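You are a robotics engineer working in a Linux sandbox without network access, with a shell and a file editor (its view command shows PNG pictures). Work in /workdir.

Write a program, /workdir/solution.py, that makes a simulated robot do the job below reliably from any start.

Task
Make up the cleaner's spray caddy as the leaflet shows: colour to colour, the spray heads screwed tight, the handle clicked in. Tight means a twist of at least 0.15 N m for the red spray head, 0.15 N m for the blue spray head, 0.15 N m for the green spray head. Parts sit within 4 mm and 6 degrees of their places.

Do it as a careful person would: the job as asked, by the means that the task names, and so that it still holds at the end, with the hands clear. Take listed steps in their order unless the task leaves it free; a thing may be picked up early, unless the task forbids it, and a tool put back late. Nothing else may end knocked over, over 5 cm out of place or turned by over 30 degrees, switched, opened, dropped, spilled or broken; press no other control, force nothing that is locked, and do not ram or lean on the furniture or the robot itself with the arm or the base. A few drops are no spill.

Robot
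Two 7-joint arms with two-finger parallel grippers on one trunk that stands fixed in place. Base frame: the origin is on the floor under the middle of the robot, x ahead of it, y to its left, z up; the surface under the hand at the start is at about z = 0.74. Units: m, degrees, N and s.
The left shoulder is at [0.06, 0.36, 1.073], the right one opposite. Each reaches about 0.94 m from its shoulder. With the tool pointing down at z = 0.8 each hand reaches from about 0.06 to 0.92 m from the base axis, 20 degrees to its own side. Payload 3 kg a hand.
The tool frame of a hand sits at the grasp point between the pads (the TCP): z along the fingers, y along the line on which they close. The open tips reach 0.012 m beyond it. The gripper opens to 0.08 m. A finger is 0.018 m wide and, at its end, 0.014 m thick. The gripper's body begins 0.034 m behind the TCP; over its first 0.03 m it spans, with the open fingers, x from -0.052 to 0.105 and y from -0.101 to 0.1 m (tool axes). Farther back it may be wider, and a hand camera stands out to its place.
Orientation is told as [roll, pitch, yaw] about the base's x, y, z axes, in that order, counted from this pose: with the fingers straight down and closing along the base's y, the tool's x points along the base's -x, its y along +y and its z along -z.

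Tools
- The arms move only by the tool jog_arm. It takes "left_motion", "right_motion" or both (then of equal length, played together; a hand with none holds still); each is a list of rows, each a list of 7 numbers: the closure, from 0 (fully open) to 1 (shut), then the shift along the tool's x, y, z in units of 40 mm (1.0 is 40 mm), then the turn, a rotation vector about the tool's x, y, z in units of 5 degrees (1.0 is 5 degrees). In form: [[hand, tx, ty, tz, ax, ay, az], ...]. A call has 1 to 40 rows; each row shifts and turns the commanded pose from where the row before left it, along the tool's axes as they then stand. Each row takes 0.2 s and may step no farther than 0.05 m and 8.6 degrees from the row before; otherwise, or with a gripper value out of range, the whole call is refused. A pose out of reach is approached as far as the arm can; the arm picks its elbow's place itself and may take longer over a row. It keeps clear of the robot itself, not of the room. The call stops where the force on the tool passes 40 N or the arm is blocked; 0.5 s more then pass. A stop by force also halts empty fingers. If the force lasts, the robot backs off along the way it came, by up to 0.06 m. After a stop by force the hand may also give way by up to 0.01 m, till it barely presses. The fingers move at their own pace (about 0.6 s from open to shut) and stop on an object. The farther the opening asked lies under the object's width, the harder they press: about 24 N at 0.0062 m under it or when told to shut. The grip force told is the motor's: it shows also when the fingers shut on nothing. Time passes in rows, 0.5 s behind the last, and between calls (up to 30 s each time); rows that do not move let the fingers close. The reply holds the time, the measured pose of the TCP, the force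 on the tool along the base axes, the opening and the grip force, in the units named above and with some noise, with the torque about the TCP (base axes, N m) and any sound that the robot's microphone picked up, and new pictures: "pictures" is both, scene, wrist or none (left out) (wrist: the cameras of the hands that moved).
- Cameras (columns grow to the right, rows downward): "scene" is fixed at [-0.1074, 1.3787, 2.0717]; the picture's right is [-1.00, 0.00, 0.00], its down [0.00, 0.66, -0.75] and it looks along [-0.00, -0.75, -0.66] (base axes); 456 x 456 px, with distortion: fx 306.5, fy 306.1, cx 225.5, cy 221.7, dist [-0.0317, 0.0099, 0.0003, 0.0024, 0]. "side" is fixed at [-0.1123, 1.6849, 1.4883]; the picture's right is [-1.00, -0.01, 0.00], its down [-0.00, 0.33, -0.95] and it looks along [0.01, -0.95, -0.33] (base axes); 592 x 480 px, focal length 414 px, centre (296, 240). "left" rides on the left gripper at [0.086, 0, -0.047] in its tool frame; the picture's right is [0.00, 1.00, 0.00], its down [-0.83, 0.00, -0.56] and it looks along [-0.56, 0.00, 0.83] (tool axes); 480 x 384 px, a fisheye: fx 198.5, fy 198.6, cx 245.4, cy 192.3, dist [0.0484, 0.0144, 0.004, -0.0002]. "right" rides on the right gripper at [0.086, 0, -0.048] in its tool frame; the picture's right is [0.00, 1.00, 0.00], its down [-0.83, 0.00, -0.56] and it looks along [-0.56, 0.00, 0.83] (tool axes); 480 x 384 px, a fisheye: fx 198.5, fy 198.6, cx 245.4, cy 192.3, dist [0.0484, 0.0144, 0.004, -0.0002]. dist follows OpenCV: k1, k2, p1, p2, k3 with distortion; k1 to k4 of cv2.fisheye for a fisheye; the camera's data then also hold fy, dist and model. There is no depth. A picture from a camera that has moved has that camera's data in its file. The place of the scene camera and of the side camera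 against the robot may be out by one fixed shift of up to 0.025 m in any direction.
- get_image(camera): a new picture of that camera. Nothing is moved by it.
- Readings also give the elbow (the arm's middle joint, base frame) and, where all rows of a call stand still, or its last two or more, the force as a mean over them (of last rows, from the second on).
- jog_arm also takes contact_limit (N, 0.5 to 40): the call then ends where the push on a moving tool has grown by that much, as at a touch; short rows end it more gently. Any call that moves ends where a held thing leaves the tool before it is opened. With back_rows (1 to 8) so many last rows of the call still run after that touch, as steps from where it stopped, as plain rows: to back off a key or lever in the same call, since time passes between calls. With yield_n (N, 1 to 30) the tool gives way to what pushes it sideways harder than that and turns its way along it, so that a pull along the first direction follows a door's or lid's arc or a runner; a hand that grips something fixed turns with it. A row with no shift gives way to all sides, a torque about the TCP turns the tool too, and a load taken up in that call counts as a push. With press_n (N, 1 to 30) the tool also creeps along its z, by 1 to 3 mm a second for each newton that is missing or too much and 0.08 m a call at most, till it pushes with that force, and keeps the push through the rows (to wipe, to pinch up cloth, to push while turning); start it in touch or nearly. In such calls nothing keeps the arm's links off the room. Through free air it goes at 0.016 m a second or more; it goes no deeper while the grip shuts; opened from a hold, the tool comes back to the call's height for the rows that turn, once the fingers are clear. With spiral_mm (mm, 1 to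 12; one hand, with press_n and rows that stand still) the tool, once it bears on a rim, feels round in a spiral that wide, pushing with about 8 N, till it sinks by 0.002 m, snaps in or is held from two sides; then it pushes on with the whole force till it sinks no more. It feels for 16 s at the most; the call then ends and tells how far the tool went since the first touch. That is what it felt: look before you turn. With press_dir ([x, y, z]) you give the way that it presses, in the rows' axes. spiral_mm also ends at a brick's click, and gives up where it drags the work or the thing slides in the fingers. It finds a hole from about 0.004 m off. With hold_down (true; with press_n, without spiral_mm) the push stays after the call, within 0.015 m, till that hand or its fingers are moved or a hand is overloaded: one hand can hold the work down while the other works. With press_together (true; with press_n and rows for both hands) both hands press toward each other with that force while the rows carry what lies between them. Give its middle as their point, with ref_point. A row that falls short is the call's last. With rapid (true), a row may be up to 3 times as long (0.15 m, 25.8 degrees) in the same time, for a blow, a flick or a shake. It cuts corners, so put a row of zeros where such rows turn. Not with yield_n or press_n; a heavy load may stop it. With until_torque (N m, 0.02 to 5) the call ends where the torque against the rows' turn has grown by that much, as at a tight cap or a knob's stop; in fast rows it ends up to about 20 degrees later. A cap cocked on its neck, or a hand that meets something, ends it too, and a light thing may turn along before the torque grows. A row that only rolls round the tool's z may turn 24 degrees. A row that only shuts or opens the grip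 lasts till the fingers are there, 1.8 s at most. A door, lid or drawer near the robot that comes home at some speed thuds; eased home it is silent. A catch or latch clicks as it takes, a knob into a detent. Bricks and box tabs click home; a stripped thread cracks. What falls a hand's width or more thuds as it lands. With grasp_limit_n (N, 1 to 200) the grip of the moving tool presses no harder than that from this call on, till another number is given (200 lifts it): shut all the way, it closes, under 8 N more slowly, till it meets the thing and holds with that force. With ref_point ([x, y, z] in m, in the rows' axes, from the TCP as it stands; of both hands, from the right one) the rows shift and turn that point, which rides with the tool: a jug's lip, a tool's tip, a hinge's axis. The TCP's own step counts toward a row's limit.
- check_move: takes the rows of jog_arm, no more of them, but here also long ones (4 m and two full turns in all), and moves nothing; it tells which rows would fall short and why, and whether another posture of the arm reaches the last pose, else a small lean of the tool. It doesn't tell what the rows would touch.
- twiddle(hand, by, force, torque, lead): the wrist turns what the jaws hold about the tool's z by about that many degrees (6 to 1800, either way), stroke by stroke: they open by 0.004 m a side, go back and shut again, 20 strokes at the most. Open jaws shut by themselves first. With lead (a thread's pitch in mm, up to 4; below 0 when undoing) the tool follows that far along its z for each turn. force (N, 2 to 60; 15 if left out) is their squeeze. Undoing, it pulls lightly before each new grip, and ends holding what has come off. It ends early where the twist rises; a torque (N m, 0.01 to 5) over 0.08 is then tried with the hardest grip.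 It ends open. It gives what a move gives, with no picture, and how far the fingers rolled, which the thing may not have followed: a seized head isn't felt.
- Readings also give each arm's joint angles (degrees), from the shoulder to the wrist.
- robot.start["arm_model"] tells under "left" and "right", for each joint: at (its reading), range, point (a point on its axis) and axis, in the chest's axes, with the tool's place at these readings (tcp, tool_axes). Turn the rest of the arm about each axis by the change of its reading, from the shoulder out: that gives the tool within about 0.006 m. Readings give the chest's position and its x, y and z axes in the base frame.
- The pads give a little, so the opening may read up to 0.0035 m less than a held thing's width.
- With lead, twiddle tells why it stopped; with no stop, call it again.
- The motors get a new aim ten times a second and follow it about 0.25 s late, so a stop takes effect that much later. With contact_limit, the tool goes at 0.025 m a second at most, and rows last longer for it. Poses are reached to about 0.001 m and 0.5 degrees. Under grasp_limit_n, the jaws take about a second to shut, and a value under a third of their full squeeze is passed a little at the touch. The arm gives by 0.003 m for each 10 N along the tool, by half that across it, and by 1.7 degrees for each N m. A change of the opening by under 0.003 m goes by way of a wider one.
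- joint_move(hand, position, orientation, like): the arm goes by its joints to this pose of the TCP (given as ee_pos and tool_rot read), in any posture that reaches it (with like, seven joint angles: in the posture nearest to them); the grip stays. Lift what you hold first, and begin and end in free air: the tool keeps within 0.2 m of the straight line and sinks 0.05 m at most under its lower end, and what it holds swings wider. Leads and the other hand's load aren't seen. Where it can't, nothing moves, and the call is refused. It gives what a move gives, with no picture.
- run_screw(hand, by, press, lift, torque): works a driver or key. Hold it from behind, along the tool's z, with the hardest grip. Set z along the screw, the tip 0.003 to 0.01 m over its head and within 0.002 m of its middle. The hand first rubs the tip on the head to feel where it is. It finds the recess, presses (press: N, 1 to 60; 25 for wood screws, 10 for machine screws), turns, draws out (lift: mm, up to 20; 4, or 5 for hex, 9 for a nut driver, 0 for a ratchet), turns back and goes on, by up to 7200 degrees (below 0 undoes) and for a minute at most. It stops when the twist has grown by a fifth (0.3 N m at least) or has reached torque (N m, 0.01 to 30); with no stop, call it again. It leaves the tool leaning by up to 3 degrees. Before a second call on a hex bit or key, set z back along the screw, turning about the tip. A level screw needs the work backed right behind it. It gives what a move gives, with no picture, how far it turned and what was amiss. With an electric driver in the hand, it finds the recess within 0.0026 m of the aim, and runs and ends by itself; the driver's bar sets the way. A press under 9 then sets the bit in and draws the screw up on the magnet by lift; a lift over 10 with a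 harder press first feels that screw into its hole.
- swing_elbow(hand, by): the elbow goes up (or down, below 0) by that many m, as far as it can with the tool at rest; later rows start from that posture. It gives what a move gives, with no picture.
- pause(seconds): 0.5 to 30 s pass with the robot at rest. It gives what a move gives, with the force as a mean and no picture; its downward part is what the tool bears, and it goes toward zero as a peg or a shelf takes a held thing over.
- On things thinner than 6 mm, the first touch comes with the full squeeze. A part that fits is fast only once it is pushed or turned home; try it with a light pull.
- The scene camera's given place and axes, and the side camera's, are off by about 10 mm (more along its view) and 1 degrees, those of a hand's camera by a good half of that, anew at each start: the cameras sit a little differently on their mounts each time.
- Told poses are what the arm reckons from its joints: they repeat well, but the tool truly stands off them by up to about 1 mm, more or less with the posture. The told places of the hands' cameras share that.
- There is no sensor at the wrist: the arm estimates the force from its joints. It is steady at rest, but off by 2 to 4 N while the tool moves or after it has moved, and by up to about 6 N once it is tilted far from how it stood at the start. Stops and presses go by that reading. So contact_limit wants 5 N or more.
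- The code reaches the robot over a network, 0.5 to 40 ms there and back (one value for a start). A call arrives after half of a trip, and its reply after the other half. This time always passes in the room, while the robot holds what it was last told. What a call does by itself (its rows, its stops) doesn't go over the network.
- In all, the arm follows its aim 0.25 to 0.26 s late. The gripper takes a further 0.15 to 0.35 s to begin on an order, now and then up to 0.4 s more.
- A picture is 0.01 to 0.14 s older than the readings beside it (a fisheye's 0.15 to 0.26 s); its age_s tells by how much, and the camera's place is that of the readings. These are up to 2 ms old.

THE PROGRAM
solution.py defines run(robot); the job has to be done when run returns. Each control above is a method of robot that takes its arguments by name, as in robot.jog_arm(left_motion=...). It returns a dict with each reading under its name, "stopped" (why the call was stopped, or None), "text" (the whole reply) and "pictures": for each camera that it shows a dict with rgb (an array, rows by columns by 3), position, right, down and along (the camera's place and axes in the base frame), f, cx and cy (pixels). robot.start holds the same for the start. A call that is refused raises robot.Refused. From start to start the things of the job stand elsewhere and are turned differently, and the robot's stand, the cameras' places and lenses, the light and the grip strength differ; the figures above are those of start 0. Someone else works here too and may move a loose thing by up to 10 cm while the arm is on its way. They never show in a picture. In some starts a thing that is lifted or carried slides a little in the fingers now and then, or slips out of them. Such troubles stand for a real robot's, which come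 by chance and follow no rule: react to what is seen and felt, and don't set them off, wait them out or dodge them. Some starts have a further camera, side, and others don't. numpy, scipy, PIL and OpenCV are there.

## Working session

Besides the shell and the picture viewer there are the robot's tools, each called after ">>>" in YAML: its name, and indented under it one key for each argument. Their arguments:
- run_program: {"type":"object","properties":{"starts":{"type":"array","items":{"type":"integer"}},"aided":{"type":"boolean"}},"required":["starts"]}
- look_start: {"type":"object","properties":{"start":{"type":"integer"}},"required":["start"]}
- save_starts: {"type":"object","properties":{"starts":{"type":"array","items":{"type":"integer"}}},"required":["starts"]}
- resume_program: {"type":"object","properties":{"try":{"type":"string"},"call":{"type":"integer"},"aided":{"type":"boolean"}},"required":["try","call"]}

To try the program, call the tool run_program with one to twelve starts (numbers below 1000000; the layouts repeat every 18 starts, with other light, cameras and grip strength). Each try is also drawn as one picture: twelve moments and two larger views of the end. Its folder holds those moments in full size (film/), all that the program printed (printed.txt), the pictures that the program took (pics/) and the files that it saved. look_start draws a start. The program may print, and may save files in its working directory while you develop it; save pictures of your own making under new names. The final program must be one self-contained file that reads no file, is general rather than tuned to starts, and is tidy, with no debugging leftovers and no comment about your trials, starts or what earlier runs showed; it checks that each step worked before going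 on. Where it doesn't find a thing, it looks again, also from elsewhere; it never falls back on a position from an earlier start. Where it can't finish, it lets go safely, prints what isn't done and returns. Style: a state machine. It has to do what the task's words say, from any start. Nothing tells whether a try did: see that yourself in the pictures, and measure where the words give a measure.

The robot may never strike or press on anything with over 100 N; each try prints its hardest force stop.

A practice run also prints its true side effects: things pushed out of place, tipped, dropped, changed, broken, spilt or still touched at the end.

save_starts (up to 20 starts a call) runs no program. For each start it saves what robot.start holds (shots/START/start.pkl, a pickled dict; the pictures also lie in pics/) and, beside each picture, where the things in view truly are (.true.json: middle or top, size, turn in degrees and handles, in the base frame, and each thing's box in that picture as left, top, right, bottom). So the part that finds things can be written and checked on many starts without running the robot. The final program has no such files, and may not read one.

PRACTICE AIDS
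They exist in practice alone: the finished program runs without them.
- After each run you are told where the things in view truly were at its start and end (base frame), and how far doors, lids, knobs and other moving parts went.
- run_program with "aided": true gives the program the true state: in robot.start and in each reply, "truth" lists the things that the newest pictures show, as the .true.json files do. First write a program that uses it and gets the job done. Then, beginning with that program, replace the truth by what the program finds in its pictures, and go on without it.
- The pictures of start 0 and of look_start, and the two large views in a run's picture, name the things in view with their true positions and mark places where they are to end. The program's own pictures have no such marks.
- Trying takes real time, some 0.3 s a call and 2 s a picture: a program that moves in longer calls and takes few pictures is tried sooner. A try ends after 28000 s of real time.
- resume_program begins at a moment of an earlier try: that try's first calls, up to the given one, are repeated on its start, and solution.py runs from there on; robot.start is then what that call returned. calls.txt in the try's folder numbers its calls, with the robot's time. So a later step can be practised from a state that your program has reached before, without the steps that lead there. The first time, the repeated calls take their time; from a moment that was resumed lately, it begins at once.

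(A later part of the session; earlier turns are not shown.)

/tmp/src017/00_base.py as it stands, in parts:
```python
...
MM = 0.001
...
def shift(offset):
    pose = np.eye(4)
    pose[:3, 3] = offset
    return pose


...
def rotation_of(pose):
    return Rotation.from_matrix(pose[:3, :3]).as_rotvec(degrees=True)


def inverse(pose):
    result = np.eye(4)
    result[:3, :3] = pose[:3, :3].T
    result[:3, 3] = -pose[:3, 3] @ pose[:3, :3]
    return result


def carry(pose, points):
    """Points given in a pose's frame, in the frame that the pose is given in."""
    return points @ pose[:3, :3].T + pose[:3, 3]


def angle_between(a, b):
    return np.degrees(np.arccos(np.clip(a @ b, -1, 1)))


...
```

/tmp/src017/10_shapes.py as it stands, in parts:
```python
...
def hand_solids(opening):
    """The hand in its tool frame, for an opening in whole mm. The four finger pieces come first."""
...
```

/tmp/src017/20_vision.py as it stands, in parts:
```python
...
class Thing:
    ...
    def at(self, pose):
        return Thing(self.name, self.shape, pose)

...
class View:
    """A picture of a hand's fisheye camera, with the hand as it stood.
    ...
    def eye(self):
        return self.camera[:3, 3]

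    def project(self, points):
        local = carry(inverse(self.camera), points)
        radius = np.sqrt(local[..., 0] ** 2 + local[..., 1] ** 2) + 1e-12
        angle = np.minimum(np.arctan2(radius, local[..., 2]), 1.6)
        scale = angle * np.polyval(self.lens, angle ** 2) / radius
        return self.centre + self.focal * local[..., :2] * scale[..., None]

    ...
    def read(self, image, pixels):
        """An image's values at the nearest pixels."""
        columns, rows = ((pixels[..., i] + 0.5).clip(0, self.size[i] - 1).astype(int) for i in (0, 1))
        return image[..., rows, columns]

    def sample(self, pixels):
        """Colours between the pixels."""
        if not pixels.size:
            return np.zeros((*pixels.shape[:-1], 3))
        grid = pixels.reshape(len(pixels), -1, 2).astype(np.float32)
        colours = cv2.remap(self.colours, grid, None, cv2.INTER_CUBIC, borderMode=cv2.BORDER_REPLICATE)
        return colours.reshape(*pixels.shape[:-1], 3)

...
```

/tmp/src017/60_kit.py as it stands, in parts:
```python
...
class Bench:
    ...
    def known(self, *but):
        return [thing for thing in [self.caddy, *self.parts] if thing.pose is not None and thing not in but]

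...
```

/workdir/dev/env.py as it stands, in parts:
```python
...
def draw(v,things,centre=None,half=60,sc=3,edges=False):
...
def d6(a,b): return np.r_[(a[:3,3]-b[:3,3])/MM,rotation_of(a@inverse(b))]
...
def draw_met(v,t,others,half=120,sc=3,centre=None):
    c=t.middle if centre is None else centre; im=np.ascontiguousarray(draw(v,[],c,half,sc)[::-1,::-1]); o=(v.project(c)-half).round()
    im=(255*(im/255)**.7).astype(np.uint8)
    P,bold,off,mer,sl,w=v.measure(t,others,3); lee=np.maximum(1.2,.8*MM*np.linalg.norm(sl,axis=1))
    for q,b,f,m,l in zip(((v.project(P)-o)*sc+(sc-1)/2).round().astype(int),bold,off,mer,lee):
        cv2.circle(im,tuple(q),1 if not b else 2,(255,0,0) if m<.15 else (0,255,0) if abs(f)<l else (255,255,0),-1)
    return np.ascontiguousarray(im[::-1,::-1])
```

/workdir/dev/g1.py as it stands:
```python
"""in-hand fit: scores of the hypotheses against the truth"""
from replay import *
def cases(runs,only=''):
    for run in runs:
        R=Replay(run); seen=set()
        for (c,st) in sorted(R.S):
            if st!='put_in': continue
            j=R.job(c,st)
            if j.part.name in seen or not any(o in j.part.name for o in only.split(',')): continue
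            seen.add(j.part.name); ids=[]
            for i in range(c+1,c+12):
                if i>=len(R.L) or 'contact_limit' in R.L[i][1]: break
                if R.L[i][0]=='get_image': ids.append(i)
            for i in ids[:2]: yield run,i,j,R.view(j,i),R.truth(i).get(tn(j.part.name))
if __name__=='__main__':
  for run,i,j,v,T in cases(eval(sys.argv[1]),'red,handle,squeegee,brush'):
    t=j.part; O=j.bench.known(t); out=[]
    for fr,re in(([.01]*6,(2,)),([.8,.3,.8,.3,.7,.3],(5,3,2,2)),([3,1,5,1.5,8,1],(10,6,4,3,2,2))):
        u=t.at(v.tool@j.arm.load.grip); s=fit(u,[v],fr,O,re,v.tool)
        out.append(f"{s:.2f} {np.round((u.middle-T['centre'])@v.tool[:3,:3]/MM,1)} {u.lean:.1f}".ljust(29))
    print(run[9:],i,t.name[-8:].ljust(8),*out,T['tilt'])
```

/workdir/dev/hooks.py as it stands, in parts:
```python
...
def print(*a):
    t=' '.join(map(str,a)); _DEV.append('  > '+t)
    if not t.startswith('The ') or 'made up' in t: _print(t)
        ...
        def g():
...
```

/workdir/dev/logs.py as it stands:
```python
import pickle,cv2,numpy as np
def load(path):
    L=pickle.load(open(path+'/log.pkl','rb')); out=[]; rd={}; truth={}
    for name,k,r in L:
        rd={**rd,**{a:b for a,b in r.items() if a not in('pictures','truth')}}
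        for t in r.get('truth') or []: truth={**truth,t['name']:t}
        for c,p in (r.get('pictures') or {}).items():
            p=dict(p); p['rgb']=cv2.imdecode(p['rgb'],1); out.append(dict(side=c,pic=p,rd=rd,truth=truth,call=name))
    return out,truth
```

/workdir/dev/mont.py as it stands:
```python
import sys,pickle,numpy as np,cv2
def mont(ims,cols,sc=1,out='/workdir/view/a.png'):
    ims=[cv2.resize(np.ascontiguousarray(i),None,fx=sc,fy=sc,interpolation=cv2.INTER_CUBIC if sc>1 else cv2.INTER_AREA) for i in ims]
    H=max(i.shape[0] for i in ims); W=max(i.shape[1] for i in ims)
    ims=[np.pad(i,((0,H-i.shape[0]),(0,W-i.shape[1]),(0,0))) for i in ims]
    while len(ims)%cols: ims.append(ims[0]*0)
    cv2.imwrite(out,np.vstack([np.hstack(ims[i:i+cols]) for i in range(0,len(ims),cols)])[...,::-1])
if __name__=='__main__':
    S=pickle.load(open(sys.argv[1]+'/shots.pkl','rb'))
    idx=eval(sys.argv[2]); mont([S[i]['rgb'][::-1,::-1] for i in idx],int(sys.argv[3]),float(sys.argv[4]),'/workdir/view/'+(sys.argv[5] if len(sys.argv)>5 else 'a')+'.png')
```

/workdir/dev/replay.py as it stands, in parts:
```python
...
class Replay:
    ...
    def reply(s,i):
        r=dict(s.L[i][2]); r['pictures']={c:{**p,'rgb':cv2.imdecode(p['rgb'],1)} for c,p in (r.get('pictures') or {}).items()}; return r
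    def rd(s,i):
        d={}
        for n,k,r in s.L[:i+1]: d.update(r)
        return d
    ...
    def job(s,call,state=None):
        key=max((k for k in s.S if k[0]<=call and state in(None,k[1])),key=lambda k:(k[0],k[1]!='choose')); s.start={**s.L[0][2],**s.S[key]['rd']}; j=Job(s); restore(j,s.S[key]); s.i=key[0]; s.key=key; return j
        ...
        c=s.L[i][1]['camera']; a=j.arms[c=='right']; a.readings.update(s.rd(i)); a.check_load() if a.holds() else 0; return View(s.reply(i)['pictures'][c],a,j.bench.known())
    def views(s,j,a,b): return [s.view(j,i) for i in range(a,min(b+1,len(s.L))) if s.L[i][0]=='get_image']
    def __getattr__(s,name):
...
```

```bash
cd /workdir/dev; export OMP_NUM_THREADS=1 OPENBLAS_NUM_THREADS=1; cat hooks.py; echo ----; cat rec.py; echo ----; cat env.py; python3 g1.py "['017_start%d'%s for s in (1,3,4,6,7,8,9,16,17)]" 2>&1 | grep -i "queegee"
```

```text
# ---- dev hooks
_NAME={'handle':'black carrying handle','squeegee':'small yellow squeegee','brush':'keyboard brush','caddy':'spray caddy'}
_tn=lambda n: _NAME.get(n,n.replace('bottle','label bottle'))
_CAP=3.9; _DEV=[]; _SNAP={}; _print=print
def print(*a):
    t=' '.join(map(str,a)); _DEV.append('  > '+t)
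    if not t.startswith('The ') or 'made up' in t: _print(t)
def dlog(*a): _DEV.append(' '.join(str(np.round(x,1)) if isinstance(x,np.ndarray) else f'{x:.3f}' if isinstance(x,float) else str(x) for x in a))
def snapshot(job):
    b=job.bench; P=b.parts; gi=lambda t,g:(t.grasps if t in P else CADDY_GRASPS)
    def gd(g): return dict(vars(g))
    pl=job.plan
    return dict(arms=[dict(mount=a.mount,aim=a.aim,closure=a.closure,refused=list(a.refused),load=a.load and (a.load.thing.name,gd(a.load.grasp),a.load.grip,a.load.origin)) for a in job.arms],
      arm=job.arms.index(job.arm),caddy=b.caddy.pose,parts=[{k:v for k,v in vars(p).items() if k in('pose','placed','fastened','turned','sure')} for p in P],leaflets=[l.pose for l in b.leaflets],clutter=b.clutter,
      part=job.part and P.index(job.part),plan=pl and (pl.cost,job.arms.index(pl.arm),gd(pl.grasp),pl.start,pl.end,pl.final),calibrated=job.calibrated,rd={k:v for k,v in job.arm.readings.items() if k not in('pictures','truth')})
def restore(job,s):
    b=job.bench; P=b.parts; b.caddy.pose=s['caddy']; b.clutter=s['clutter']; b.leaflets=[Thing('leaflet',LEAFLET,l) for l in s['leaflets']]
    def G(d): g=Grasp.__new__(Grasp); vars(g).update(d); return g
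    for p,d in zip(P,s['parts']): vars(p).update(d)
    for a,d in zip(job.arms,s['arms']):
        vars(a).update(d); l=d['load']
        if l: a.load=Load([t for t in [b.caddy,*P] if t.name==l[0]][0],G(l[1]),l[2],l[3])
    job.arm=job.arms[s['arm']]; job.part=None if s['part'] is None else P[s['part']]; pl=s['plan']; job.plan=pl and Plan(pl[0],job.arms[pl[1]],G(pl[2]),*pl[3:]); job.calibrated=s['calibrated']
def _err(R,t):
    u=R.truth.get(_tn(t.name))
    if not u or t.pose is None: return ''
    return f"{t.name} err {np.round((t.middle-u['centre'])/MM,1)} tilt {t.lean:.1f}/{u['tilt']} yaw {heading(t.pose[:3,0]):.1f}/{wrap(u['yaw']-90*('head' in t.name)):.1f} foot {u['foot_top_z'][0]}"
def hook(job,R):
    def wrap_state(n,f):
        def g():
            _SNAP[len(R.log)-1,n]=snapshot(job); t0=_time.process_time()
            if n=='survey' and job.troubles[job.part]>_CAP: raise Exception('dev cap')
            if n!='choose': dlog(f'[{len(R.log)-1} {R.clock}s] {n.upper()}',job.part and job.part.name)
            try: return f()
            except Trouble as e: dlog(f'  !! [{len(R.log)-1}]',e); raise
            finally:
                if n=='pick' and job.plan: pl=job.plan; dlog('  plan',pl.arm.side,f'cost {pl.cost:.1f} w {pl.grasp.width/MM:.0f} skew {pl.grasp.skew} lean {angle_between((pl.start@pl.grasp.tool)[:3,2],-Z):.0f} final {pl.final} opening {job.arm.opening}')
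                if n in('survey','inspect'):
                    for t in job.bench.known():
                        if _err(R,t): dlog('  ',_err(R,t))
                elif n!='choose' and job.part and _err(R,job.part): dlog('  ',_err(R,job.part))
        return g
    for s in State:
        n=s.name.lower()
        if n!='end': setattr(job,n,wrap_state(n,getattr(job,n)))
    wg=job.watch_grip
    def watch(view,*a):
        g=job.arm.load.grip; r=wg(view,*a); d=job.arm.load.grip@inverse(g); dlog(f'  grip [{len(R.log)-1}]',d[:3,3]/MM,rotation_of(d),_err(R,job.arm.load.thing)); return r
    job.watch_grip=watch
    for a in job.arms:
        def push(offset,force,*r,_p=a.push,_a=a,**k):
            p0=_a.pose; res=_p(offset,force,*r,**k); dlog(f'  push [{len(R.log)-1}] {np.linalg.norm(offset)/MM:.1f} went {apart(p0,_a.pose)[0]/MM:.1f} hit {res} z {_a.pose[2,3]:.4f} F',_a.reading('ft_force')); return res
        a.push=push
def run(robot):
    R=Recorder(robot); t0=_time.time(); first=State.SURVEY
    if _RESUME: R.start={**_RESUME[1]['rd'],**R.start}
    job=Job(R)
    if _RESUME: restore(job,_RESUME[1]); first=State[_RESUME[0].upper()]
    hook(job,R)
    try: _MAIN(job,R) if '_MAIN' in globals() else job.run(first)
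    except Exception: print(_tb.format_exc()[-(9 if 'dev cap' in _tb.format_exc() else 500):]); dlog(_tb.format_exc())
    for i,(n,k,r) in enumerate(R.log):
        if r.get('heard'): dlog('heard',i,r.get('heard'))
    dlog('calls',len(R.log),'clock',R.clock,'real',round(_time.time()-t0))
    R.save(); open('dev.txt','w').write('\n'.join(_DEV)+'\n'); _pk.dump(_SNAP,open('snap.pkl','wb'))
----

# ---- dev recorder
import pickle as _pk, time as _time, traceback as _tb
class Recorder:
    def __init__(s,robot):
        s.r=robot; s.Refused=robot.Refused; s.start=robot.start; s.log=[('start',{},s.pack(robot.start))]; s.truth={}; s.note(robot.start); s.clock=0
    def note(s,r):
        s.fresh={t['name']:t for t in r.get('truth') or []}; s.truth.update(s.fresh); s.clock=r.get('clock',getattr(s,'clock',0))
    def pack(s,r):
        r=dict(r); r['pictures']={c:{**p,'rgb':cv2.imencode('.png',p['rgb'])[1]} for c,p in (r.get('pictures') or {}).items() if c in('left','right')}; return r
    def __getattr__(s,name):
        def f(**k):
            try: r=getattr(s.r,name)(**k)
            except s.r.Refused as e: s.log.append((name,k,{'refused':str(e)})); raise
            s.log.append((name,k,s.pack(r))); s.note(r); return r
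        return f
    def save(s): _pk.dump(s.log,open('log.pkl','wb'))
----
import glob,sys,time,pickle
sys.path.insert(0,'/workdir/dev')
for _f in sorted(glob.glob('/workdir/dev/src/*.py')): exec(compile(open(_f).read(),_f,'exec'))
from mont import mont
import logs
np.set_printoptions(precision=2,suppress=True,linewidth=170)
class FakeArm:
    def __init__(s,side): s.side=side; s.mount=np.eye(4)
    def set(s,rd):
        r,p,y=rd[s.side+'_tool_rot']; s.pose=tool_pose(rd[s.side+'_ee_pos'],y,p)@turn(-r*X); s.opening=rd[s.side+'_gripper_width']; return s
def views_of(V,arms): return [View(v['pic'],arms[v['side']].set(v['rd']),()) for v in V]
COL=('red','blue','green')
SH={'spray caddy':CADDY,'keyboard brush':BRUSH,'small yellow squeegee':SQUEEGEE,'black carrying handle':HANDLE}
for c in COL: SH[c+' label bottle']=bottle_shape(c); SH[c+' refill']=refill_shape(c); SH[c+' spray head']=head_shape(c)
def true_thing(t):
    sh=SH[t['name']]; R=turn((t['yaw']-90*('head' in t['name']))*Z)
    P=shift(t['centre'])@R@shift(-sh.middle); P[2,3]=t['foot_top_z'][0]
    return Thing(t['name'],sh,P)
def draw(v,things,centre=None,half=60,sc=3,edges=False):
    im=np.clip(v.colours*170,0,255).astype(np.uint8)
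    if centre is None: o=np.zeros(2); size=v.size
    else: o=(v.project(centre)-half).round(); size=np.array([2*half,2*half])
    M=np.array([[sc,0,-o[0]*sc+(sc-1)/2],[0,sc,-o[1]*sc+(sc-1)/2]],float); im=cv2.warpAffine(im,M,tuple((size*sc).astype(int)),flags=cv2.INTER_CUBIC)
    for t in things:
        for paint,p,n in v.outlines(t,[u for u in things if u is not t]):
            for q in (v.project(p)@M[:,:2].T+M[:,2]).round().astype(int):
                if sc>2: cv2.circle(im,tuple(q),1,(0,255,255),-1)
                elif 0<=q[0]<im.shape[1] and 0<=q[1]<im.shape[0]: im[q[1],q[0]]=(0,255,255)
    return np.ascontiguousarray(im[::-1,::-1])
def d6(a,b): return np.r_[(a[:3,3]-b[:3,3])/MM,rotation_of(a@inverse(b))]
def old_views(run,arms):
    S=pickle.load(open(f'/workdir/runs/{run}/shots.pkl','rb')); out=[]
    for p in S:
        a=arms[p['cam']]
        if 'pose' in p: a.pose=shift(p['pose'][0]); a.pose[:3,:3]=p['pose'][1]
        a.opening=p.get('width',.08); v=View(p,a); v.tag=p['tag']; v.truth={t['name']:t for t in p.get('truth') or []}; out.append(v)
    return out
def scene(s):
    V,T=logs.load(f'/workdir/runs/012_start{s}'); arms={k:FakeArm(k) for k in('left','right')}
    for k,m in pickle.load(open(f'/workdir/runs/012_start{s}/mount.pkl','rb')).items(): arms[k].mount=m
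    return views_of(V,arms),T
NAME={'handle':'black carrying handle','squeegee':'small yellow squeegee','brush':'keyboard brush','caddy':'spray caddy'}
tn=lambda n: NAME.get(n,n.replace('bottle','label bottle'))
def bench_of(s,upto=None):
    L=pickle.load(open(f'/workdir/runs/012_start{s}/log.pkl','rb')); rd=L[0][2]
    arms=[Arm(None,k,rd) for k in('left','right')]; b=Bench()
    b.caddy.pose,P,Lf,b.clutter=pickle.load(open(f'/workdir/runs/012_start{s}/bench.pkl','rb'))
    for p,q in zip(b.parts,P): p.pose=q
    b.leaflets=[Thing('leaflet',LEAFLET,l) for l in Lf]
    for p in b.parts:
        if upto is None or p.name==upto: break
        p.pose=raised(b.place_of(p),-p.travel); p.placed=p.fastened=True
    return b,arms,p
def why(b,arms,p,pose=None,lift=.025,n=8):
    pose=p.pose if pose is None else pose; out=[]; O=b.obstacles(p)
    obs={t.name:Obstacles([t],np.zeros((0,3))) for t in b.known(p)+b.leaflets[:1]}; obs['clutter']=Obstacles([],b.clutter)
    if len(b.leaflets)>1: obs['leaflet2']=Obstacles(b.leaflets[1:],np.zeros((0,3)))
    for tw in twins(p.shape,pose):
      for i,g in enumerate(p.grasps):
        tool=tw@g.taking; lean=angle_between(tool[:3,2],-Z)
        if lean>62 or abs(tool[2,1])>.5: continue
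        H=hand_solids(round(g.opening/MM)); ends=[tool,backed_off(tool),raised(tool,lift)]
        gaps=[(o.gap([h],e),k,j,ie) for k,o in obs.items() for j,h in enumerate(H) for ie,e in enumerate(ends)]+[(min(carry(tool,h.corners)[:,2].min() for h in H)-TABLE,'table',0,0),(b.obstacles().wall-max(carry(e,h.corners)[:,0].max() for h in H for e in ends),'wall',0,0)]
        m=min(gaps)
        out.append((min(m[0],.71-min(max(a.posture(e).stretch for e in ends) for a in arms)),f'g{i} w{g.width/MM:.0f} lean {lean:.0f} gap {m[0]/MM:.1f} {m[1:]} '+' '.join(f"{a.side[0]}: st {max(a.posture(e).stretch for e in ends):.3f} roll {a.posture(tool).roll:.0f} ac {[round(float(O.arm_clearance(a,e,g.opening))/MM) for e in ends+[backed_off(tool,.0275)]]}" for a in arms[:1])))
    for _,t in sorted(out,reverse=True)[:n]: print('   ',t)
def draw_met(v,t,others,half=120,sc=3,centre=None):
    c=t.middle if centre is None else centre; im=np.ascontiguousarray(draw(v,[],c,half,sc)[::-1,::-1]); o=(v.project(c)-half).round()
    im=(255*(im/255)**.7).astype(np.uint8)
    P,bold,off,mer,sl,w=v.measure(t,others,3); lee=np.maximum(1.2,.8*MM*np.linalg.norm(sl,axis=1))
    for q,b,f,m,l in zip(((v.project(P)-o)*sc+(sc-1)/2).round().astype(int),bold,off,mer,lee):
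        cv2.circle(im,tuple(q),1 if not b else 2,(255,0,0) if m<.15 else (0,255,0) if abs(f)<l else (255,255,0),-1)
    return np.ascontiguousarray(im[::-1,::-1])
1 450 squeegee 0.47 [-0.4  0.1 -0. ] 0.2     0.61 [-1.6  0.1 -0.6] 0.7     0.67 [-1.1 -0.1 -2. ] 1.2     0
1 452 squeegee 0.37 [-0.2 -0.2 -0. ] 0.8     0.46 [-0.6 -0.3 -0.4] 0.5     0.70 [-2.4 -0.2 -0.2] 0.3     1
3 564 squeegee 0.39 [ 1.  -0.7 -0.5] 0.3     0.51 [-0.5 -0.6 -1.5] 0.7     0.53 [-0.5 -0.4 -1.5] 1.8     1
3 566 squeegee 0.47 [ 1.1 -0.2 -0.5] 12.2    0.47 [ 1.  -0.2 -0.6] 12.3    0.61 [-2.1 -0.2  0.6] 13.0    12
4 422 squeegee 0.39 [ 1.5  0.  -1.9] 0.6     0.47 [ 0.8  0.3 -2.3] 1.1     0.61 [-0.4  0.7 -1. ] 1.1     1
4 424 squeegee 0.39 [ 1.2 -0.  -1.7] 0.5     0.45 [ 1.   0.3 -1.9] 0.4     0.57 [-0.6  0.5 -1.3] 0.5     1
6 656 squeegee 0.56 [-0.5 -0.6 -0.4] 0.3     0.62 [-0.8 -0.2 -0.3] 0.2     0.65 [-1.2  0.2 -0. ] 0.2     0
6 658 squeegee 0.56 [-1.1 -0.2 -0.6] 0.3     0.62 [-1.3  0.1 -0.8] 0.2     0.64 [-1.3  0.5 -0.9] 0.1     0
7 599 squeegee 0.31 [-1.2  0.3 -0.1] 0.2     0.33 [-1.2  0.3 -0.1] 0.2     0.56 [-0.8  1.1 -0.6] 0.7     0
7 601 squeegee 0.41 [-0.9  1.  -0.3] 7.5     0.51 [-1.1  1.2 -0.3] 7.6     0.67 [ 2.6  2.  -2.8] 4.2     8
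8 493 squeegee 0.61 [-0.5  0.   0.1] 0.2     0.65 [-1.  -0.   0.1] 0.2     0.68 [-1.4 -0.1  0.4] 0.4     0
8 495 squeegee 0.60 [-1.3 -0.3  0.2] 0.7     0.63 [-1.5 -0.4  0.1] 0.5     0.68 [-1.1 -0.8 -0.3] 0.1     1
9 471 squeegee 0.51 [-0.7  0.5 -0.5] 0.4     0.56 [-1.1  0.3 -0.7] 0.6     0.66 [ 1.   0.1 -4.1] 2.0     1
9 474 squeegee 0.50 [-0.3  0.   0.4] 0.7     0.54 [-0.8 -0.1  0.3] 0.4     0.59 [-0.6 -0.4  0.1] 0.2     1
16 575 squeegee 0.10 [-0.2 -0.  -0. ] 0.3     0.14 [-0.2 -0.  -0. ] 0.3     0.54 [ 0.8  1.9 -0.6] 1.4     0
16 577 squeegee 0.16 [0.4 0.  0.3] 0.6        0.17 [0.4 0.  0.4] 0.6        0.52 [ 1.6  1.7 -0.4] 1.6     1
17 486 squeegee 0.38 [ 0.5 -0.5 -1.3] 0.4     0.50 [ 0.4 -0.2 -1.3] 0.5     0.61 [-1.5  0.1 -0.5] 0.9     0
17 488 squeegee 0.44 [ 0.8 -0.8 -1.4] 0.7     0.53 [ 0.5 -0.5 -1.6] 0.6     0.63 [-1.2 -0.1 -0.7] 0.1     1
```

```bash
cd /workdir/dev; export OMP_NUM_THREADS=1 OPENBLAS_NUM_THREADS=1; cat > g5.py <<'E'
from g1 import *
ims=[]; want=eval(sys.argv[1]); low=[]
for run in dict(want):
  for _,i,j,v,T in cases([run]):
    if (run,i) not in want: continue
    t=j.part; O=j.bench.known(t); u=t.at(v.tool@j.arm.load.grip); c=carry(v.tool,Z*.025)
    print(run,i,np.round(j.arm.load.grasp.tool[:3,3]/MM),round(angle_between(v.tool[:3,2],-Z)))
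    ims.append(draw(v,[],c,130,2)[:,110:-110]); low.append(draw_met(v,u,O,centre=c,half=130,sc=2)[:,110:-110])
mont(ims+low,len(ims))
E
python3 g5.py "[('017_start1',450),('017_start3',564),('017_start7',599),('017_start16',575),('017_start8',493)]"; ls /workdir/view
```

```text
017_start1 450 [ 17.   0. 106.] 15
017_start3 564 [-43.   0. 102.] 15
017_start7 599 [-43.   0. 102.] 15
017_start16 575 [-43.   0. 102.] 15
017_start8 493 [-43.   0. 102.] 15
a.png
b.png
```

View /workdir/view/a.png

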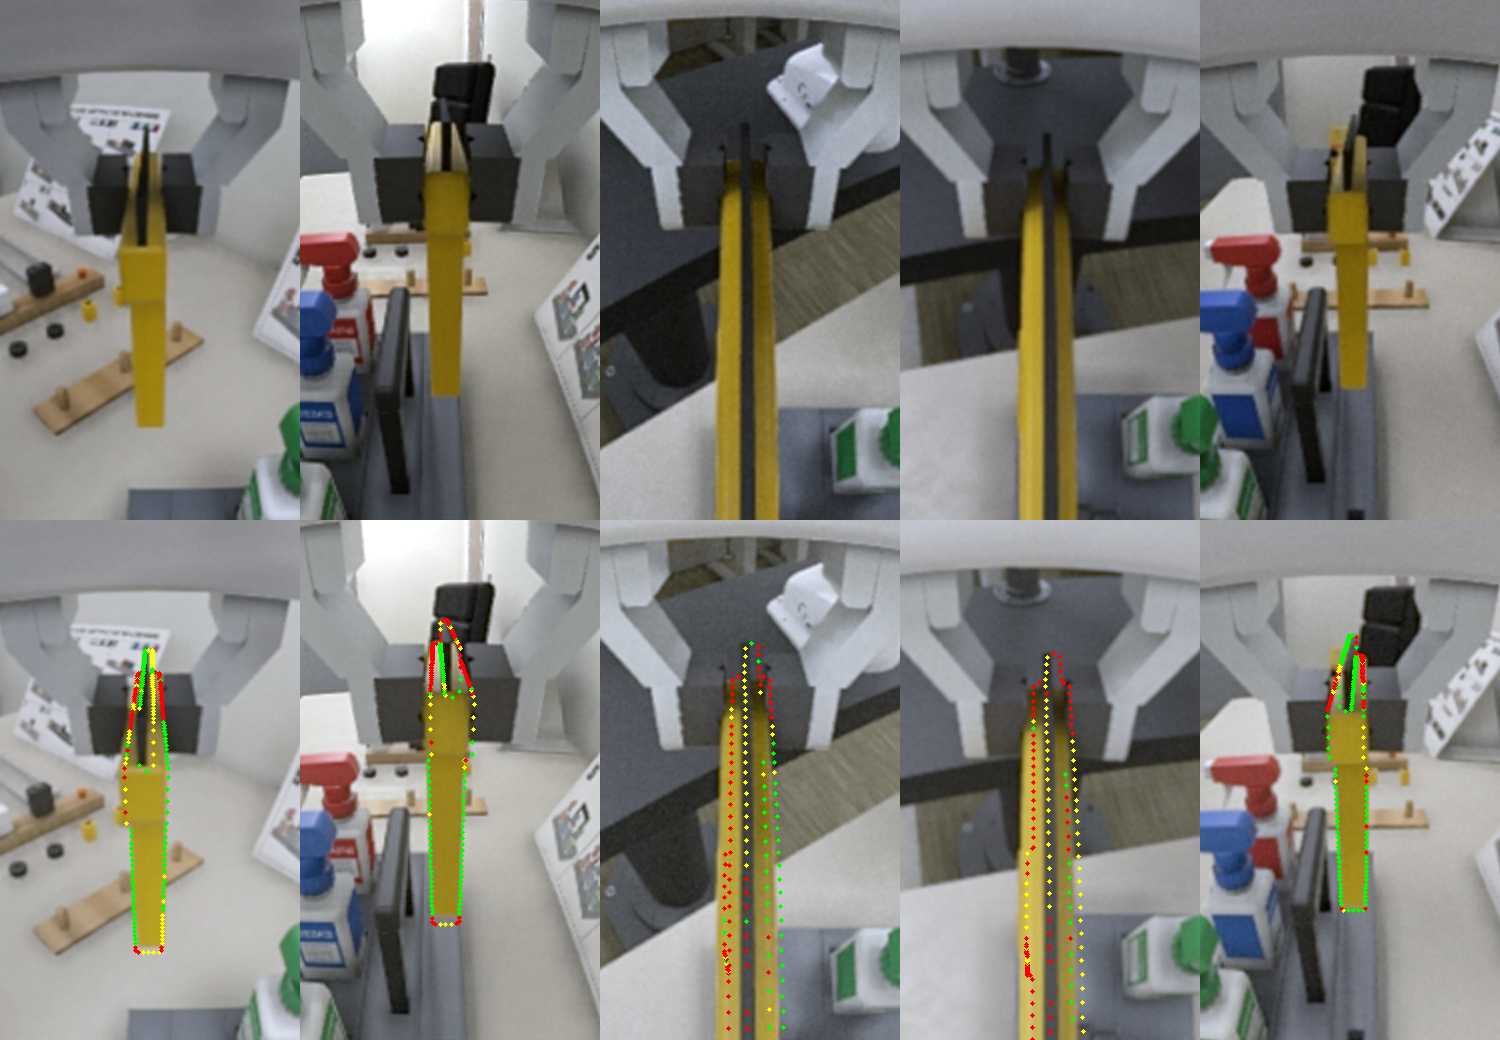

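```bash
cd /workdir/dev; export OMP_NUM_THREADS=1 OPENBLAS_NUM_THREADS=1; cat > k1.py <<'E'
from replay import *
ims=[]
for run in ('017_start7','017_start16','017_start8'):
    R=Replay(run); c=min(k[0] for k in R.S if k[1]=='pick'); j=R.job(c,'pick'); V=R.views(j,1,c)
    for a in j.arms:
        vs=[v for v in V if v.arm is a]; v=vs[0]; v.colours=np.percentile([w.colours for w in vs],70,axis=0).astype(np.float32)
        row=[]
        for sgn in (1,-1):
            cen=carry(v.tool,np.array([0,.047*sgn,0])); im=np.ascontiguousarray(draw(v,[],cen,30,4)[::-1,::-1]); o=(v.project(cen)-30).round()
            for q in ((v.project(carry(v.tool,hand_solids(80)[sgn<0].corners))-o)*4+1.5).round().astype(int): cv2.circle(im,tuple(q),2,(0,255,0),-1)
            ims.append(np.ascontiguousarray(im[::-1,::-1]))
mont(ims,4)
E
python3 k1.py
```

```text
(no output)
```

View /workdir/view/a.png

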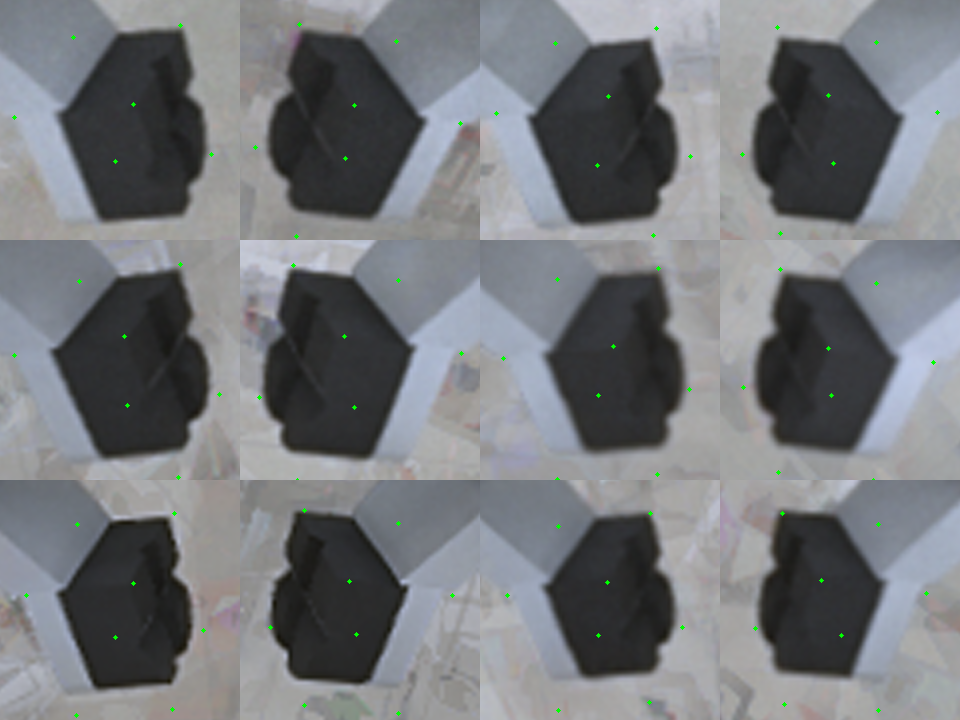

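```bash
cd /workdir/dev; export OMP_NUM_THREADS=1 OPENBLAS_NUM_THREADS=1; cat > k2.py <<'E'
from replay import *
import os
out=[]
for run in sorted(r for r in os.listdir('/workdir/runs') if r[:3] in('016','017')):
    R=Replay(run); c=min(k[0] for k in R.S if k[1]=='choose'); j=R.job(c,'choose'); V=R.views(j,1,c)
    for a in j.arms:
        vs=[v for v in V if v.arm is a]; v=vs[0]; L=np.percentile([w.colours.mean(axis=-1) for w in vs],70,axis=0)
        px=[]
        for sgn in (1,-1):
            cen=v.project(carry(v.tool,np.array([0,.046*sgn,.002]))); dark=v.read(ndimage.median_filter(L,9),cen)
            lab,_=ndimage.label(L<dark+.2); m=lab==v.read(lab,cen); px.append((*ndimage.center_of_mass(m)[::-1],m.sum(),dark))
        px=np.array(px); P=np.array([[0,.046,.002],[0,-.046,.002]])
        print(run,a.side[0],v.hand is hand_solids(80),(px[:,:2]-v.project(carry(v.tool,P))).ravel(),px[:,2],px[:,3],d6(a.mount,np.eye(4)))
        v.colours=None; out.append((run,a.side,inverse(v.tool)@v.told,a.mount,v.focal,v.centre,v.lens,px))
pickle.dump(out,open('/tmp/pads.pkl','wb'))
E
python3 k2.py
```

```text
016_start0 l True [-1.48  0.81  2.26  1.01] [1193. 1201.] [0.31 0.28] [ 5.23  8.48 -0.13 -0.43  0.45  0.21]
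016_start0 r True [-1.41  1.16  3.75  1.77] [1411. 1401.] [0.29 0.31] [-0.64  3.37 11.15 -0.44 -0.42 -0.38]
016_start11 l True [-2.04  0.79  1.41  0.58] [1142. 1138.] [0.27 0.28] [-1.75  4.48 -1.47  0.11  1.02  0.29]
016_start11 r True [-2.33 -1.06  0.37 -1.27] [989. 988.] [0.25 0.28] [-1.6   4.32 -5.33 -0.29  0.67 -0.25]
016_start12 l True [-1.01  0.02  1.29 -0.42] [1106. 1092.] [0.28 0.28] [ 0.26  2.4  -0.89 -0.08 -0.55 -0.03]
016_start12 r True [-0.9  -0.46  0.81 -0.17] [932. 938.] [0.27 0.29] [ 1.68  2.46 -7.36  0.26 -0.05 -0.19]
016_start15 l True [0.34 0.32 3.2  0.68] [1175. 1180.] [0.25 0.28] [-3.89  5.32  1.42  0.35  0.11  0.31]
016_start15 r True [ 1.41 -0.73  4.8   0.27] [1218. 1235.] [0.24 0.29] [-4.01 -4.59  7.98 -0.24  0.29 -0.27]
016_start2 l True [-0.92  1.91  3.26  1.81] [842. 835.] [0.27 0.27] [ -1.75   4.74 -15.57   0.35   0.31  -0.12]
016_start2 r True [-1.24  1.33  3.71  1.72] [1032. 1054.] [0.24 0.27] [ 2.99  2.08 -3.06  0.18  0.37 -0.43]
016_start5 l True [-1.63 -1.25  2.27 -1.01] [1592. 1597.] [0.3 0.3] [ 3.07  1.34 15.54  0.52  0.41 -0.85]
016_start5 r True [ 0.04 -1.46  2.35 -1.05] [1294. 1288.] [0.29 0.34] [ 3.29 -1.98  9.32 -0.06 -0.34  0.17]
017_start1 l True [0.14 2.65 2.47 2.83] [1047. 1044.] [0.28 0.29] [ 0.01  3.96 -5.79 -0.11 -0.13  0.09]
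017_start1 r True [0.43 0.41 4.29 1.53] [854. 862.] [0.28 0.33] [ -0.74  -1.95 -12.19   0.21   0.39  -0.05]
017_start10 l True [-0.63  1.66  2.95  1.8 ] [1027. 1021.] [0.31 0.29] [ 1.06 -0.05 -4.94 -0.09 -0.11  0.35]
017_start10 r True [-3.28  1.61  1.34  1.31] [1064. 1072.] [0.28 0.29] [ 3.76  0.11 -0.86 -0.09  0.05 -0.25]
017_start14 l True [-0.61  0.4   2.79  0.4 ] [895. 877.] [0.3 0.3] [ -0.86   5.58 -12.43   0.51   0.27   0.47]
017_start14 r True [ 1.14 -0.47  3.79  0.36] [1280. 1292.] [0.28 0.3 ] [ 1.83 -5.06  9.25 -0.34  0.14 -0.01]
017_start15 l True [1.   0.08 3.48 0.43] [1177. 1181.] [0.25 0.28] [-3.94  5.21  1.29  0.33  0.15  0.3 ]
017_start15 r True [ 1.88 -1.28  4.79 -0.33] [1220. 1237.] [0.24 0.29] [-3.9  -5.    7.99 -0.34  0.28 -0.27]
017_start16 l True [-1.12  1.08  2.84  1.32] [1284. 1274.] [0.27 0.3 ] [-2.38 -0.09  6.13  0.36 -0.21  0.19]
017_start16 r True [-2.22  1.36  0.89  1.26] [1103. 1108.] [0.3  0.34] [ 4.06  4.58 -0.36  0.   -0.03 -0.35]
017_start17 l True [-1.62  1.12  1.77  1.25] [1019. 1026.] [0.27 0.27] [ 0.09  4.47 -5.94 -0.09  0.28  0.25]
017_start17 r True [-2.07 -0.96  1.79 -0.55] [1164. 1161.] [0.27 0.3 ] [ 3.36  0.62  3.23 -0.43  0.38  0.04]
017_start3 l True [1.06 0.04 3.67 0.64] [1283. 1290.] [0.27 0.31] [ 1.95  4.37  7.44 -0.26 -0.19  0.05]
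017_start3 r True [1.12 0.4  4.12 1.13] [1373. 1352.] [0.29 0.29] [ 2.82  1.32  9.4   0.3  -0.6   0.61]
017_start4 l True [-1.69  1.9   1.89  1.78] [ 998. 1022.] [0.32 0.28] [ 8.07 -4.51 -4.56  0.6   0.32 -0.3 ]
017_start4 r True [-1.51  0.35  0.71  0.43] [1137. 1136.] [0.28 0.3 ] [-0.47 -1.06  2.    0.36 -0.44 -0.45]
017_start6 l True [-0.74  0.33  3.15  1.06] [1236. 1239.] [0.28 0.28] [6.92 2.49 4.01 0.83 0.09 0.05]
017_start6 r True [-1.78  2.09  0.01  1.39] [1197. 1206.] [0.29 0.32] [ 3.27  0.92  2.78 -0.06 -0.2   0.55]
017_start7 l True [-2.08  1.3   0.76  0.82] [1281. 1272.] [0.31 0.28] [ 6.58  6.31  4.12  0.3  -0.61 -0.46]
017_start7 r True [-0.06 -0.96  0.87 -0.9 ] [1202. 1209.] [0.29 0.31] [ 1.44 -1.02  4.55  0.12  0.25  0.  ]
017_start8 l True [-0.25  1.02  3.48  1.73] [1041. 1051.] [0.27 0.26] [ 2.39  0.59 -4.24 -0.42  0.61 -0.12]
017_start8 r True [-1.5   2.45  2.54  2.92] [935. 942.] [0.26 0.29] [-2.75 -3.28 -6.35  0.19  0.13  0.11]
017_start9 l True [-0.3   0.18  3.8   0.63] [1186. 1198.] [0.29 0.28] [4.97 3.28 1.74 0.02 0.13 0.25]
017_start9 r True [ 0.66 -0.04  4.22  0.86] [1049. 1057.] [0.29 0.31] [ 1.19  0.83 -3.41 -0.32  0.41 -0.09]
```

```bash
cd /workdir/dev; export OMP_NUM_THREADS=1 OPENBLAS_NUM_THREADS=1; cat > k3.py <<'E'
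from replay import *
for run in sys.argv[1:]:
    R=Replay(run); c=min(k[0] for k in R.S if k[1]=='choose'); j=R.job(c,'choose'); res={'left':[],'right':[]}
    for i,(n,k,r) in enumerate(R.L):
        if n!='get_image': continue
        a=j.arms[k['camera']=='right']; a.readings.update(R.rd(i)); w=a.opening
        if w>.056 and len([x for x in res[a.side] if x[1]>56])>3: continue
        v=View(R.reply(i)['pictures'][a.side],a,()); e=[]
        for s in(1,-1):
            ys=s*(w/2+np.arange(5,16,.1)*MM); P=np.array([[(.0085,y,z) for y in ys] for z in np.linspace(-.002,.008,6)])
            L=v.sample(v.project(carry(v.tool,P))).mean(axis=(0,2)); g=ndimage.gaussian_filter1d(L,4,order=1); e.append(ys[g.argmax()]/MM)
        T=inverse(v.tool)@v.told
        res[a.side].append((i,round(w/MM,1),round((e[0]+e[1])/2,2),round((e[0]-e[1]-w/MM)/2,1),round(T[1,3]/MM,2),round(carry(inverse(T),0*X)[0]/MM,2)))
    for s in res: print(run,s,' '.join(f'{i}:w{w:.0f},c{c:+.1f},t{t2}' for i,w,c,h,t,t2 in res[s][::2]))
E
python3 k3.py 017_start7 017_start16 017_start8
```

```text
017_start7 left 3:w80,c-0.3,t0.29 7:w80,c-0.1,t0.09 78:w52,c-0.2,t0.27 99:w52,c-0.1,t0.2 198:w23,c+0.3,t-0.32 204:w23,c+0.2,t-0.23 211:w41,c-0.1,t0.04 222:w41,c-0.3,t0.34 238:w41,c-0.2,t0.24 254:w41,c+0.1,t-0.11 277:w23,c+0.3,t-0.29 284:w41,c-0.3,t0.28 294:w41,c-0.5,t0.44 310:w41,c-0.1,t0.04 326:w41,c-0.1,t0.06 349:w23,c-0.2,t0.26 357:w23,c+0.2,t-0.16 365:w23,c+0.1,t-0.09 373:w23,c+0.1,t-0.01 381:w23,c-0.1,t0.11 389:w23,c+0.1,t0.0 397:w23,c+0.1,t0.02 405:w23,c-0.1,t0.01 413:w23,c-0.1,t0.09 420:w23,c+0.1,t-0.12 426:w23,c-0.1,t-0.0 434:w23,c+0.4,t-0.42 442:w23,c+0.0,t0.0 450:w23,c-0.1,t0.03 458:w23,c-0.2,t0.23 466:w23,c-0.6,t0.59 475:w41,c+0.1,t-0.11 479:w41,c-0.5,t0.52 496:w41,c-0.2,t0.25 512:w41,c-0.2,t0.22
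017_start7 right 24:w80,c+0.2,t-0.05 28:w80,c-0.1,t0.21 55:w52,c+0.8,t-0.69 123:w11,c+0.7,t-0.56 131:w27,c+1.2,t-1.03 147:w10,c+0.4,t-0.29 155:w28,c+0.2,t-0.09 171:w11,c+1.4,t-1.19 179:w27,c+1.3,t-1.12 542:w18,c-0.7,t0.81 546:w18,c-0.2,t0.46 553:w18,c-0.8,t1.0 561:w18,c-0.5,t0.71 569:w18,c-0.3,t0.5 578:w34,c-0.6,t0.74 599:w9,c+1.4,t-1.13 605:w9,c+1.1,t-0.9 613:w9,c+1.1,t-0.91 621:w9,c+1.4,t-1.16 629:w9,c+1.2,t-0.96 637:w9,c+1.2,t-0.97 645:w9,c+1.4,t-1.17 653:w9,c+1.1,t-0.84 661:w9,c+1.2,t-1.0 669:w9,c+1.0,t-0.78 674:w9,c+1.1,t-0.85 682:w9,c+1.4,t-1.19 690:w9,c+0.8,t-0.55 698:w9,c+1.2,t-1.0 706:w9,c+1.0,t-0.75 714:w9,c+0.9,t-0.77 722:w9,c+0.8,t-0.63 730:w9,c+1.1,t-0.92 738:w9,c+0.9,t-0.7 745:w9,c+0.5,t-0.21
017_start16 left 3:w80,c+0.4,t0.33 7:w80,c+0.7,t0.05 56:w52,c+0.9,t-0.2 78:w52,c+0.9,t-0.15 99:w52,c+0.7,t0.08 196:w24,c+0.9,t-0.23 200:w24,c+0.9,t-0.23 208:w24,c+0.7,t-0.03 216:w24,c+0.9,t-0.27 224:w24,c+0.8,t-0.18 232:w24,c+1.1,t-0.41 240:w24,c+0.9,t-0.3 249:w40,c+1.1,t-0.32 253:w40,c+1.1,t-0.39 269:w40,c+0.7,t0.06 286:w40,c+0.8,t-0.16 315:w24,c+1.1,t-0.44 321:w24,c+1.2,t-0.49 329:w24,c+0.9,t-0.26 336:w40,c+0.8,t-0.07 346:w40,c+0.8,t-0.17 362:w40,c+0.9,t-0.23 378:w40,c+1.1,t-0.4
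017_start16 right 24:w80,c-0.3,t0.96 28:w80,c-0.4,t0.96 123:w10,c+1.6,t-1.07 131:w28,c+1.6,t-1.05 147:w11,c+1.8,t-1.24 155:w27,c+1.8,t-1.26 171:w10,c+1.9,t-1.39 179:w28,c+2.0,t-1.5 417:w24,c-0.5,t0.92 424:w40,c-0.1,t0.66 428:w40,c-0.3,t0.86 444:w40,c+0.4,t0.15 460:w40,c+0.6,t-0.12 547:w18,c-0.2,t0.86 554:w34,c-0.3,t0.96 575:w9,c+1.4,t-0.95 579:w9,c+1.2,t-0.77 587:w9,c+1.2,t-0.75 595:w9,c+1.4,t-0.98 603:w9,c+1.2,t-0.75 611:w9,c+1.3,t-0.8 619:w9,c+1.4,t-0.88 627:w9,c+1.2,t-0.71 635:w9,c+1.6,t-1.06 643:w9,c+1.2,t-0.78 650:w9,c+1.3,t-0.84 656:w9,c+1.4,t-0.85 664:w9,c+1.4,t-0.94 672:w9,c+1.2,t-0.75 680:w9,c+1.4,t-0.85 688:w9,c+1.2,t-0.74 696:w9,c+1.5,t-0.99 704:w9,c+1.4,t-0.83 712:w9,c+1.7,t-1.19 720:w9,c+1.4,t-0.96
017_start8 left 3:w80,c+1.0,t-0.37 7:w80,c+0.7,t-0.04 102:w52,c+1.0,t-0.41 200:w23,c+0.8,t-0.25 207:w40,c+1.1,t-0.46 211:w40,c+0.6,t0.04 228:w40,c+1.2,t-0.7 244:w40,c+0.3,t0.23 336:w23,c+0.8,t-0.29 343:w40,c+1.2,t-0.64 354:w40,c+1.2,t-0.71 370:w40,c+0.9,t-0.41
017_start8 right 24:w80,c+0.2,t0.25 28:w80,c+0.2,t0.23 57:w52,c+0.0,t0.44 78:w52,c-0.9,t1.34 126:w11,c+0.4,t0.12 134:w27,c+0.7,t-0.08 150:w11,c+0.5,t0.08 158:w27,c+0.2,t0.34 175:w11,c-0.7,t1.19 183:w27,c-0.7,t1.22 400:w24,c+1.2,t-0.68 408:w40,c+1.6,t-1.11 412:w40,c+1.5,t-0.95 428:w40,c-0.5,t0.98 444:w40,c+1.6,t-1.12 467:w18,c-0.5,t1.08 474:w34,c+0.5,t0.02 495:w9,c-0.5,t0.95 502:w24,c+0.1,t0.39 518:w24,c-2.6,t0.74 525:w41,c-0.3,t0.92
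```

```bash
cd /workdir/dev; export OMP_NUM_THREADS=1 OPENBLAS_NUM_THREADS=1; cat > k4.py <<'E'
from replay import *
for run in sys.argv[1:]:
    R=Replay(run); c=min(k[0] for k in R.S if k[1]=='choose'); j=R.job(c,'choose'); res={'left':[],'right':[]}; rd={}
    for i,(n,k,r) in enumerate(R.L):
        rd.update(r)
        if n!='get_image': continue
        a=j.arms[k['camera']=='right']; a.readings.update(rd); p=r['pictures'][a.side]; T=shift(p['position']); T[:3,:3]=np.c_[p['right'],p['down'],p['along']]
        res[a.side].append((a.pose,inverse(a.pose)@T))
    if run==sys.argv[1]: print({k:v for k,v in p.items() if k!='rgb'}, [k for k in r])
    for s,L in res.items():
        A=np.vstack([np.c_[np.eye(3),P[:3,:3].T] for P,T in L]); b=np.concatenate([T[:3,3] for P,T in L])/MM
        x=np.linalg.lstsq(A,b,rcond=None)[0]; rot=np.array([rotation_of(inverse(L[0][1])@T) for P,T in L])
        print(run,s,len(L),x,'spread',b.reshape(-1,3).std(0),'rest',(A@x-b).reshape(-1,3).std(0),'rot',rot.std(0))
E
python3 k4.py 017_start7 017_start16 017_start8 017_start3 017_start1 017_start10 017_start9
```

```text
{'position': array([ 0.61, -0.02,  1.02]), 'right': array([ 0.26, -0.97, -0.  ]), 'down': array([-0.8 , -0.22,  0.56]), 'along': array([-0.55, -0.14, -0.83]), 'f': 198.5, 'cx': 245.4, 'cy': 192.3, 'fy': 198.6, 'dist': array([ 0.05,  0.01,  0.  , -0.  ]), 'model': 'fisheye', 'age_s': 0.213} ['stopped', 'text', 'clock', 'left_ee_pos', 'left_tool_rot', 'left_ft_force', 'left_moment', 'left_gripper_width', 'left_grip_force', 'left_joint angles', 'left_elbow', 'right_ee_pos', 'right_tool_rot', 'right_ft_force', 'right_moment', 'right_gripper_width', 'right_grip_force', 'right_joint angles', 'right_elbow', "right joints allow a turn about the tool's z of", 'chest position',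 'chest axes', 'truth', 'pictures']
017_start7 left 110 [ 85.77   0.02 -47.29  -0.27  -0.21  -0.3 ] spread [0.27 0.24 0.15] rest [0.15 0.17 0.15] rot [0.04 0.03 0.03]
017_start7 right 109 [ 85.78   0.03 -47.15  -1.05  -0.23   0.9 ] spread [0.76 0.67 0.21] rest [0.15 0.15 0.15] rot [0.04 0.03 0.03]
017_start16 left 100 [ 85.75  -0.01 -47.38   0.38  -0.19  -0.45] spread [0.26 0.31 0.15] rest [0.14 0.17 0.16] rot [0.04 0.04 0.03]
017_start16 right 120 [ 85.74   0.01 -47.24   0.86  -1.1    0.94] spread [0.88 1.   0.23] rest [0.16 0.17 0.16] rot [0.05 0.04 0.03]
017_start8 left 53 [ 85.77   0.01 -47.57   0.41   0.03  -0.61] spread [0.3  0.28 0.17] rest [0.15 0.16 0.16] rot [0.03 0.03 0.04]
017_start8 right 83 [ 85.76  -0.03 -47.32   1.26  -0.43   0.89] spread [0.97 0.67 0.19] rest [0.15 0.15 0.15] rot [0.04 0.04 0.03]
017_start3 left 114 [ 85.78   0.02 -47.4   -0.24   0.23  -0.36] spread [0.25 0.28 0.17] rest [0.16 0.17 0.16] rot [0.04 0.04 0.04]
017_start3 right 102 [ 85.78   0.01 -47.48  -0.35   1.02   0.53] spread [0.64 0.7  0.25] rest [0.17 0.18 0.15] rot [0.04 0.04 0.03]
017_start1 left 64 [ 85.78  -0.07 -47.66   0.2    0.33  -0.6 ] spread [0.25 0.26 0.16] rest [0.17 0.15 0.16] rot [0.04 0.03 0.03]
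017_start1 right 54 [ 85.75  -0.03 -47.37   0.86   0.58   0.66] spread [0.81 0.58 0.19] rest [0.13 0.14 0.15] rot [0.04 0.03 0.03]
017_start10 left 89 [ 85.78  -0.01 -47.32   0.38  -0.17  -0.37] spread [0.28 0.31 0.16] rest [0.16 0.15 0.15] rot [0.05 0.04 0.04]
017_start10 right 91 [ 85.75  -0.01 -47.25   0.76  -1.02   0.9 ] spread [0.91 0.56 0.21] rest [0.18 0.17 0.16] rot [0.04 0.05 0.04]
017_start9 left 28 [ 85.77  -0.02 -47.37   0.04   0.33  -0.37] spread [0.26 0.26 0.14] rest [0.19 0.13 0.15] rot [0.07 0.07 0.04]
017_start9 right 90 [ 85.77   0.02 -47.64   0.67   0.69   0.35] spread [0.43 0.72 0.16] rest [0.15 0.19 0.16] rot [0.08 0.05 0.04]
```

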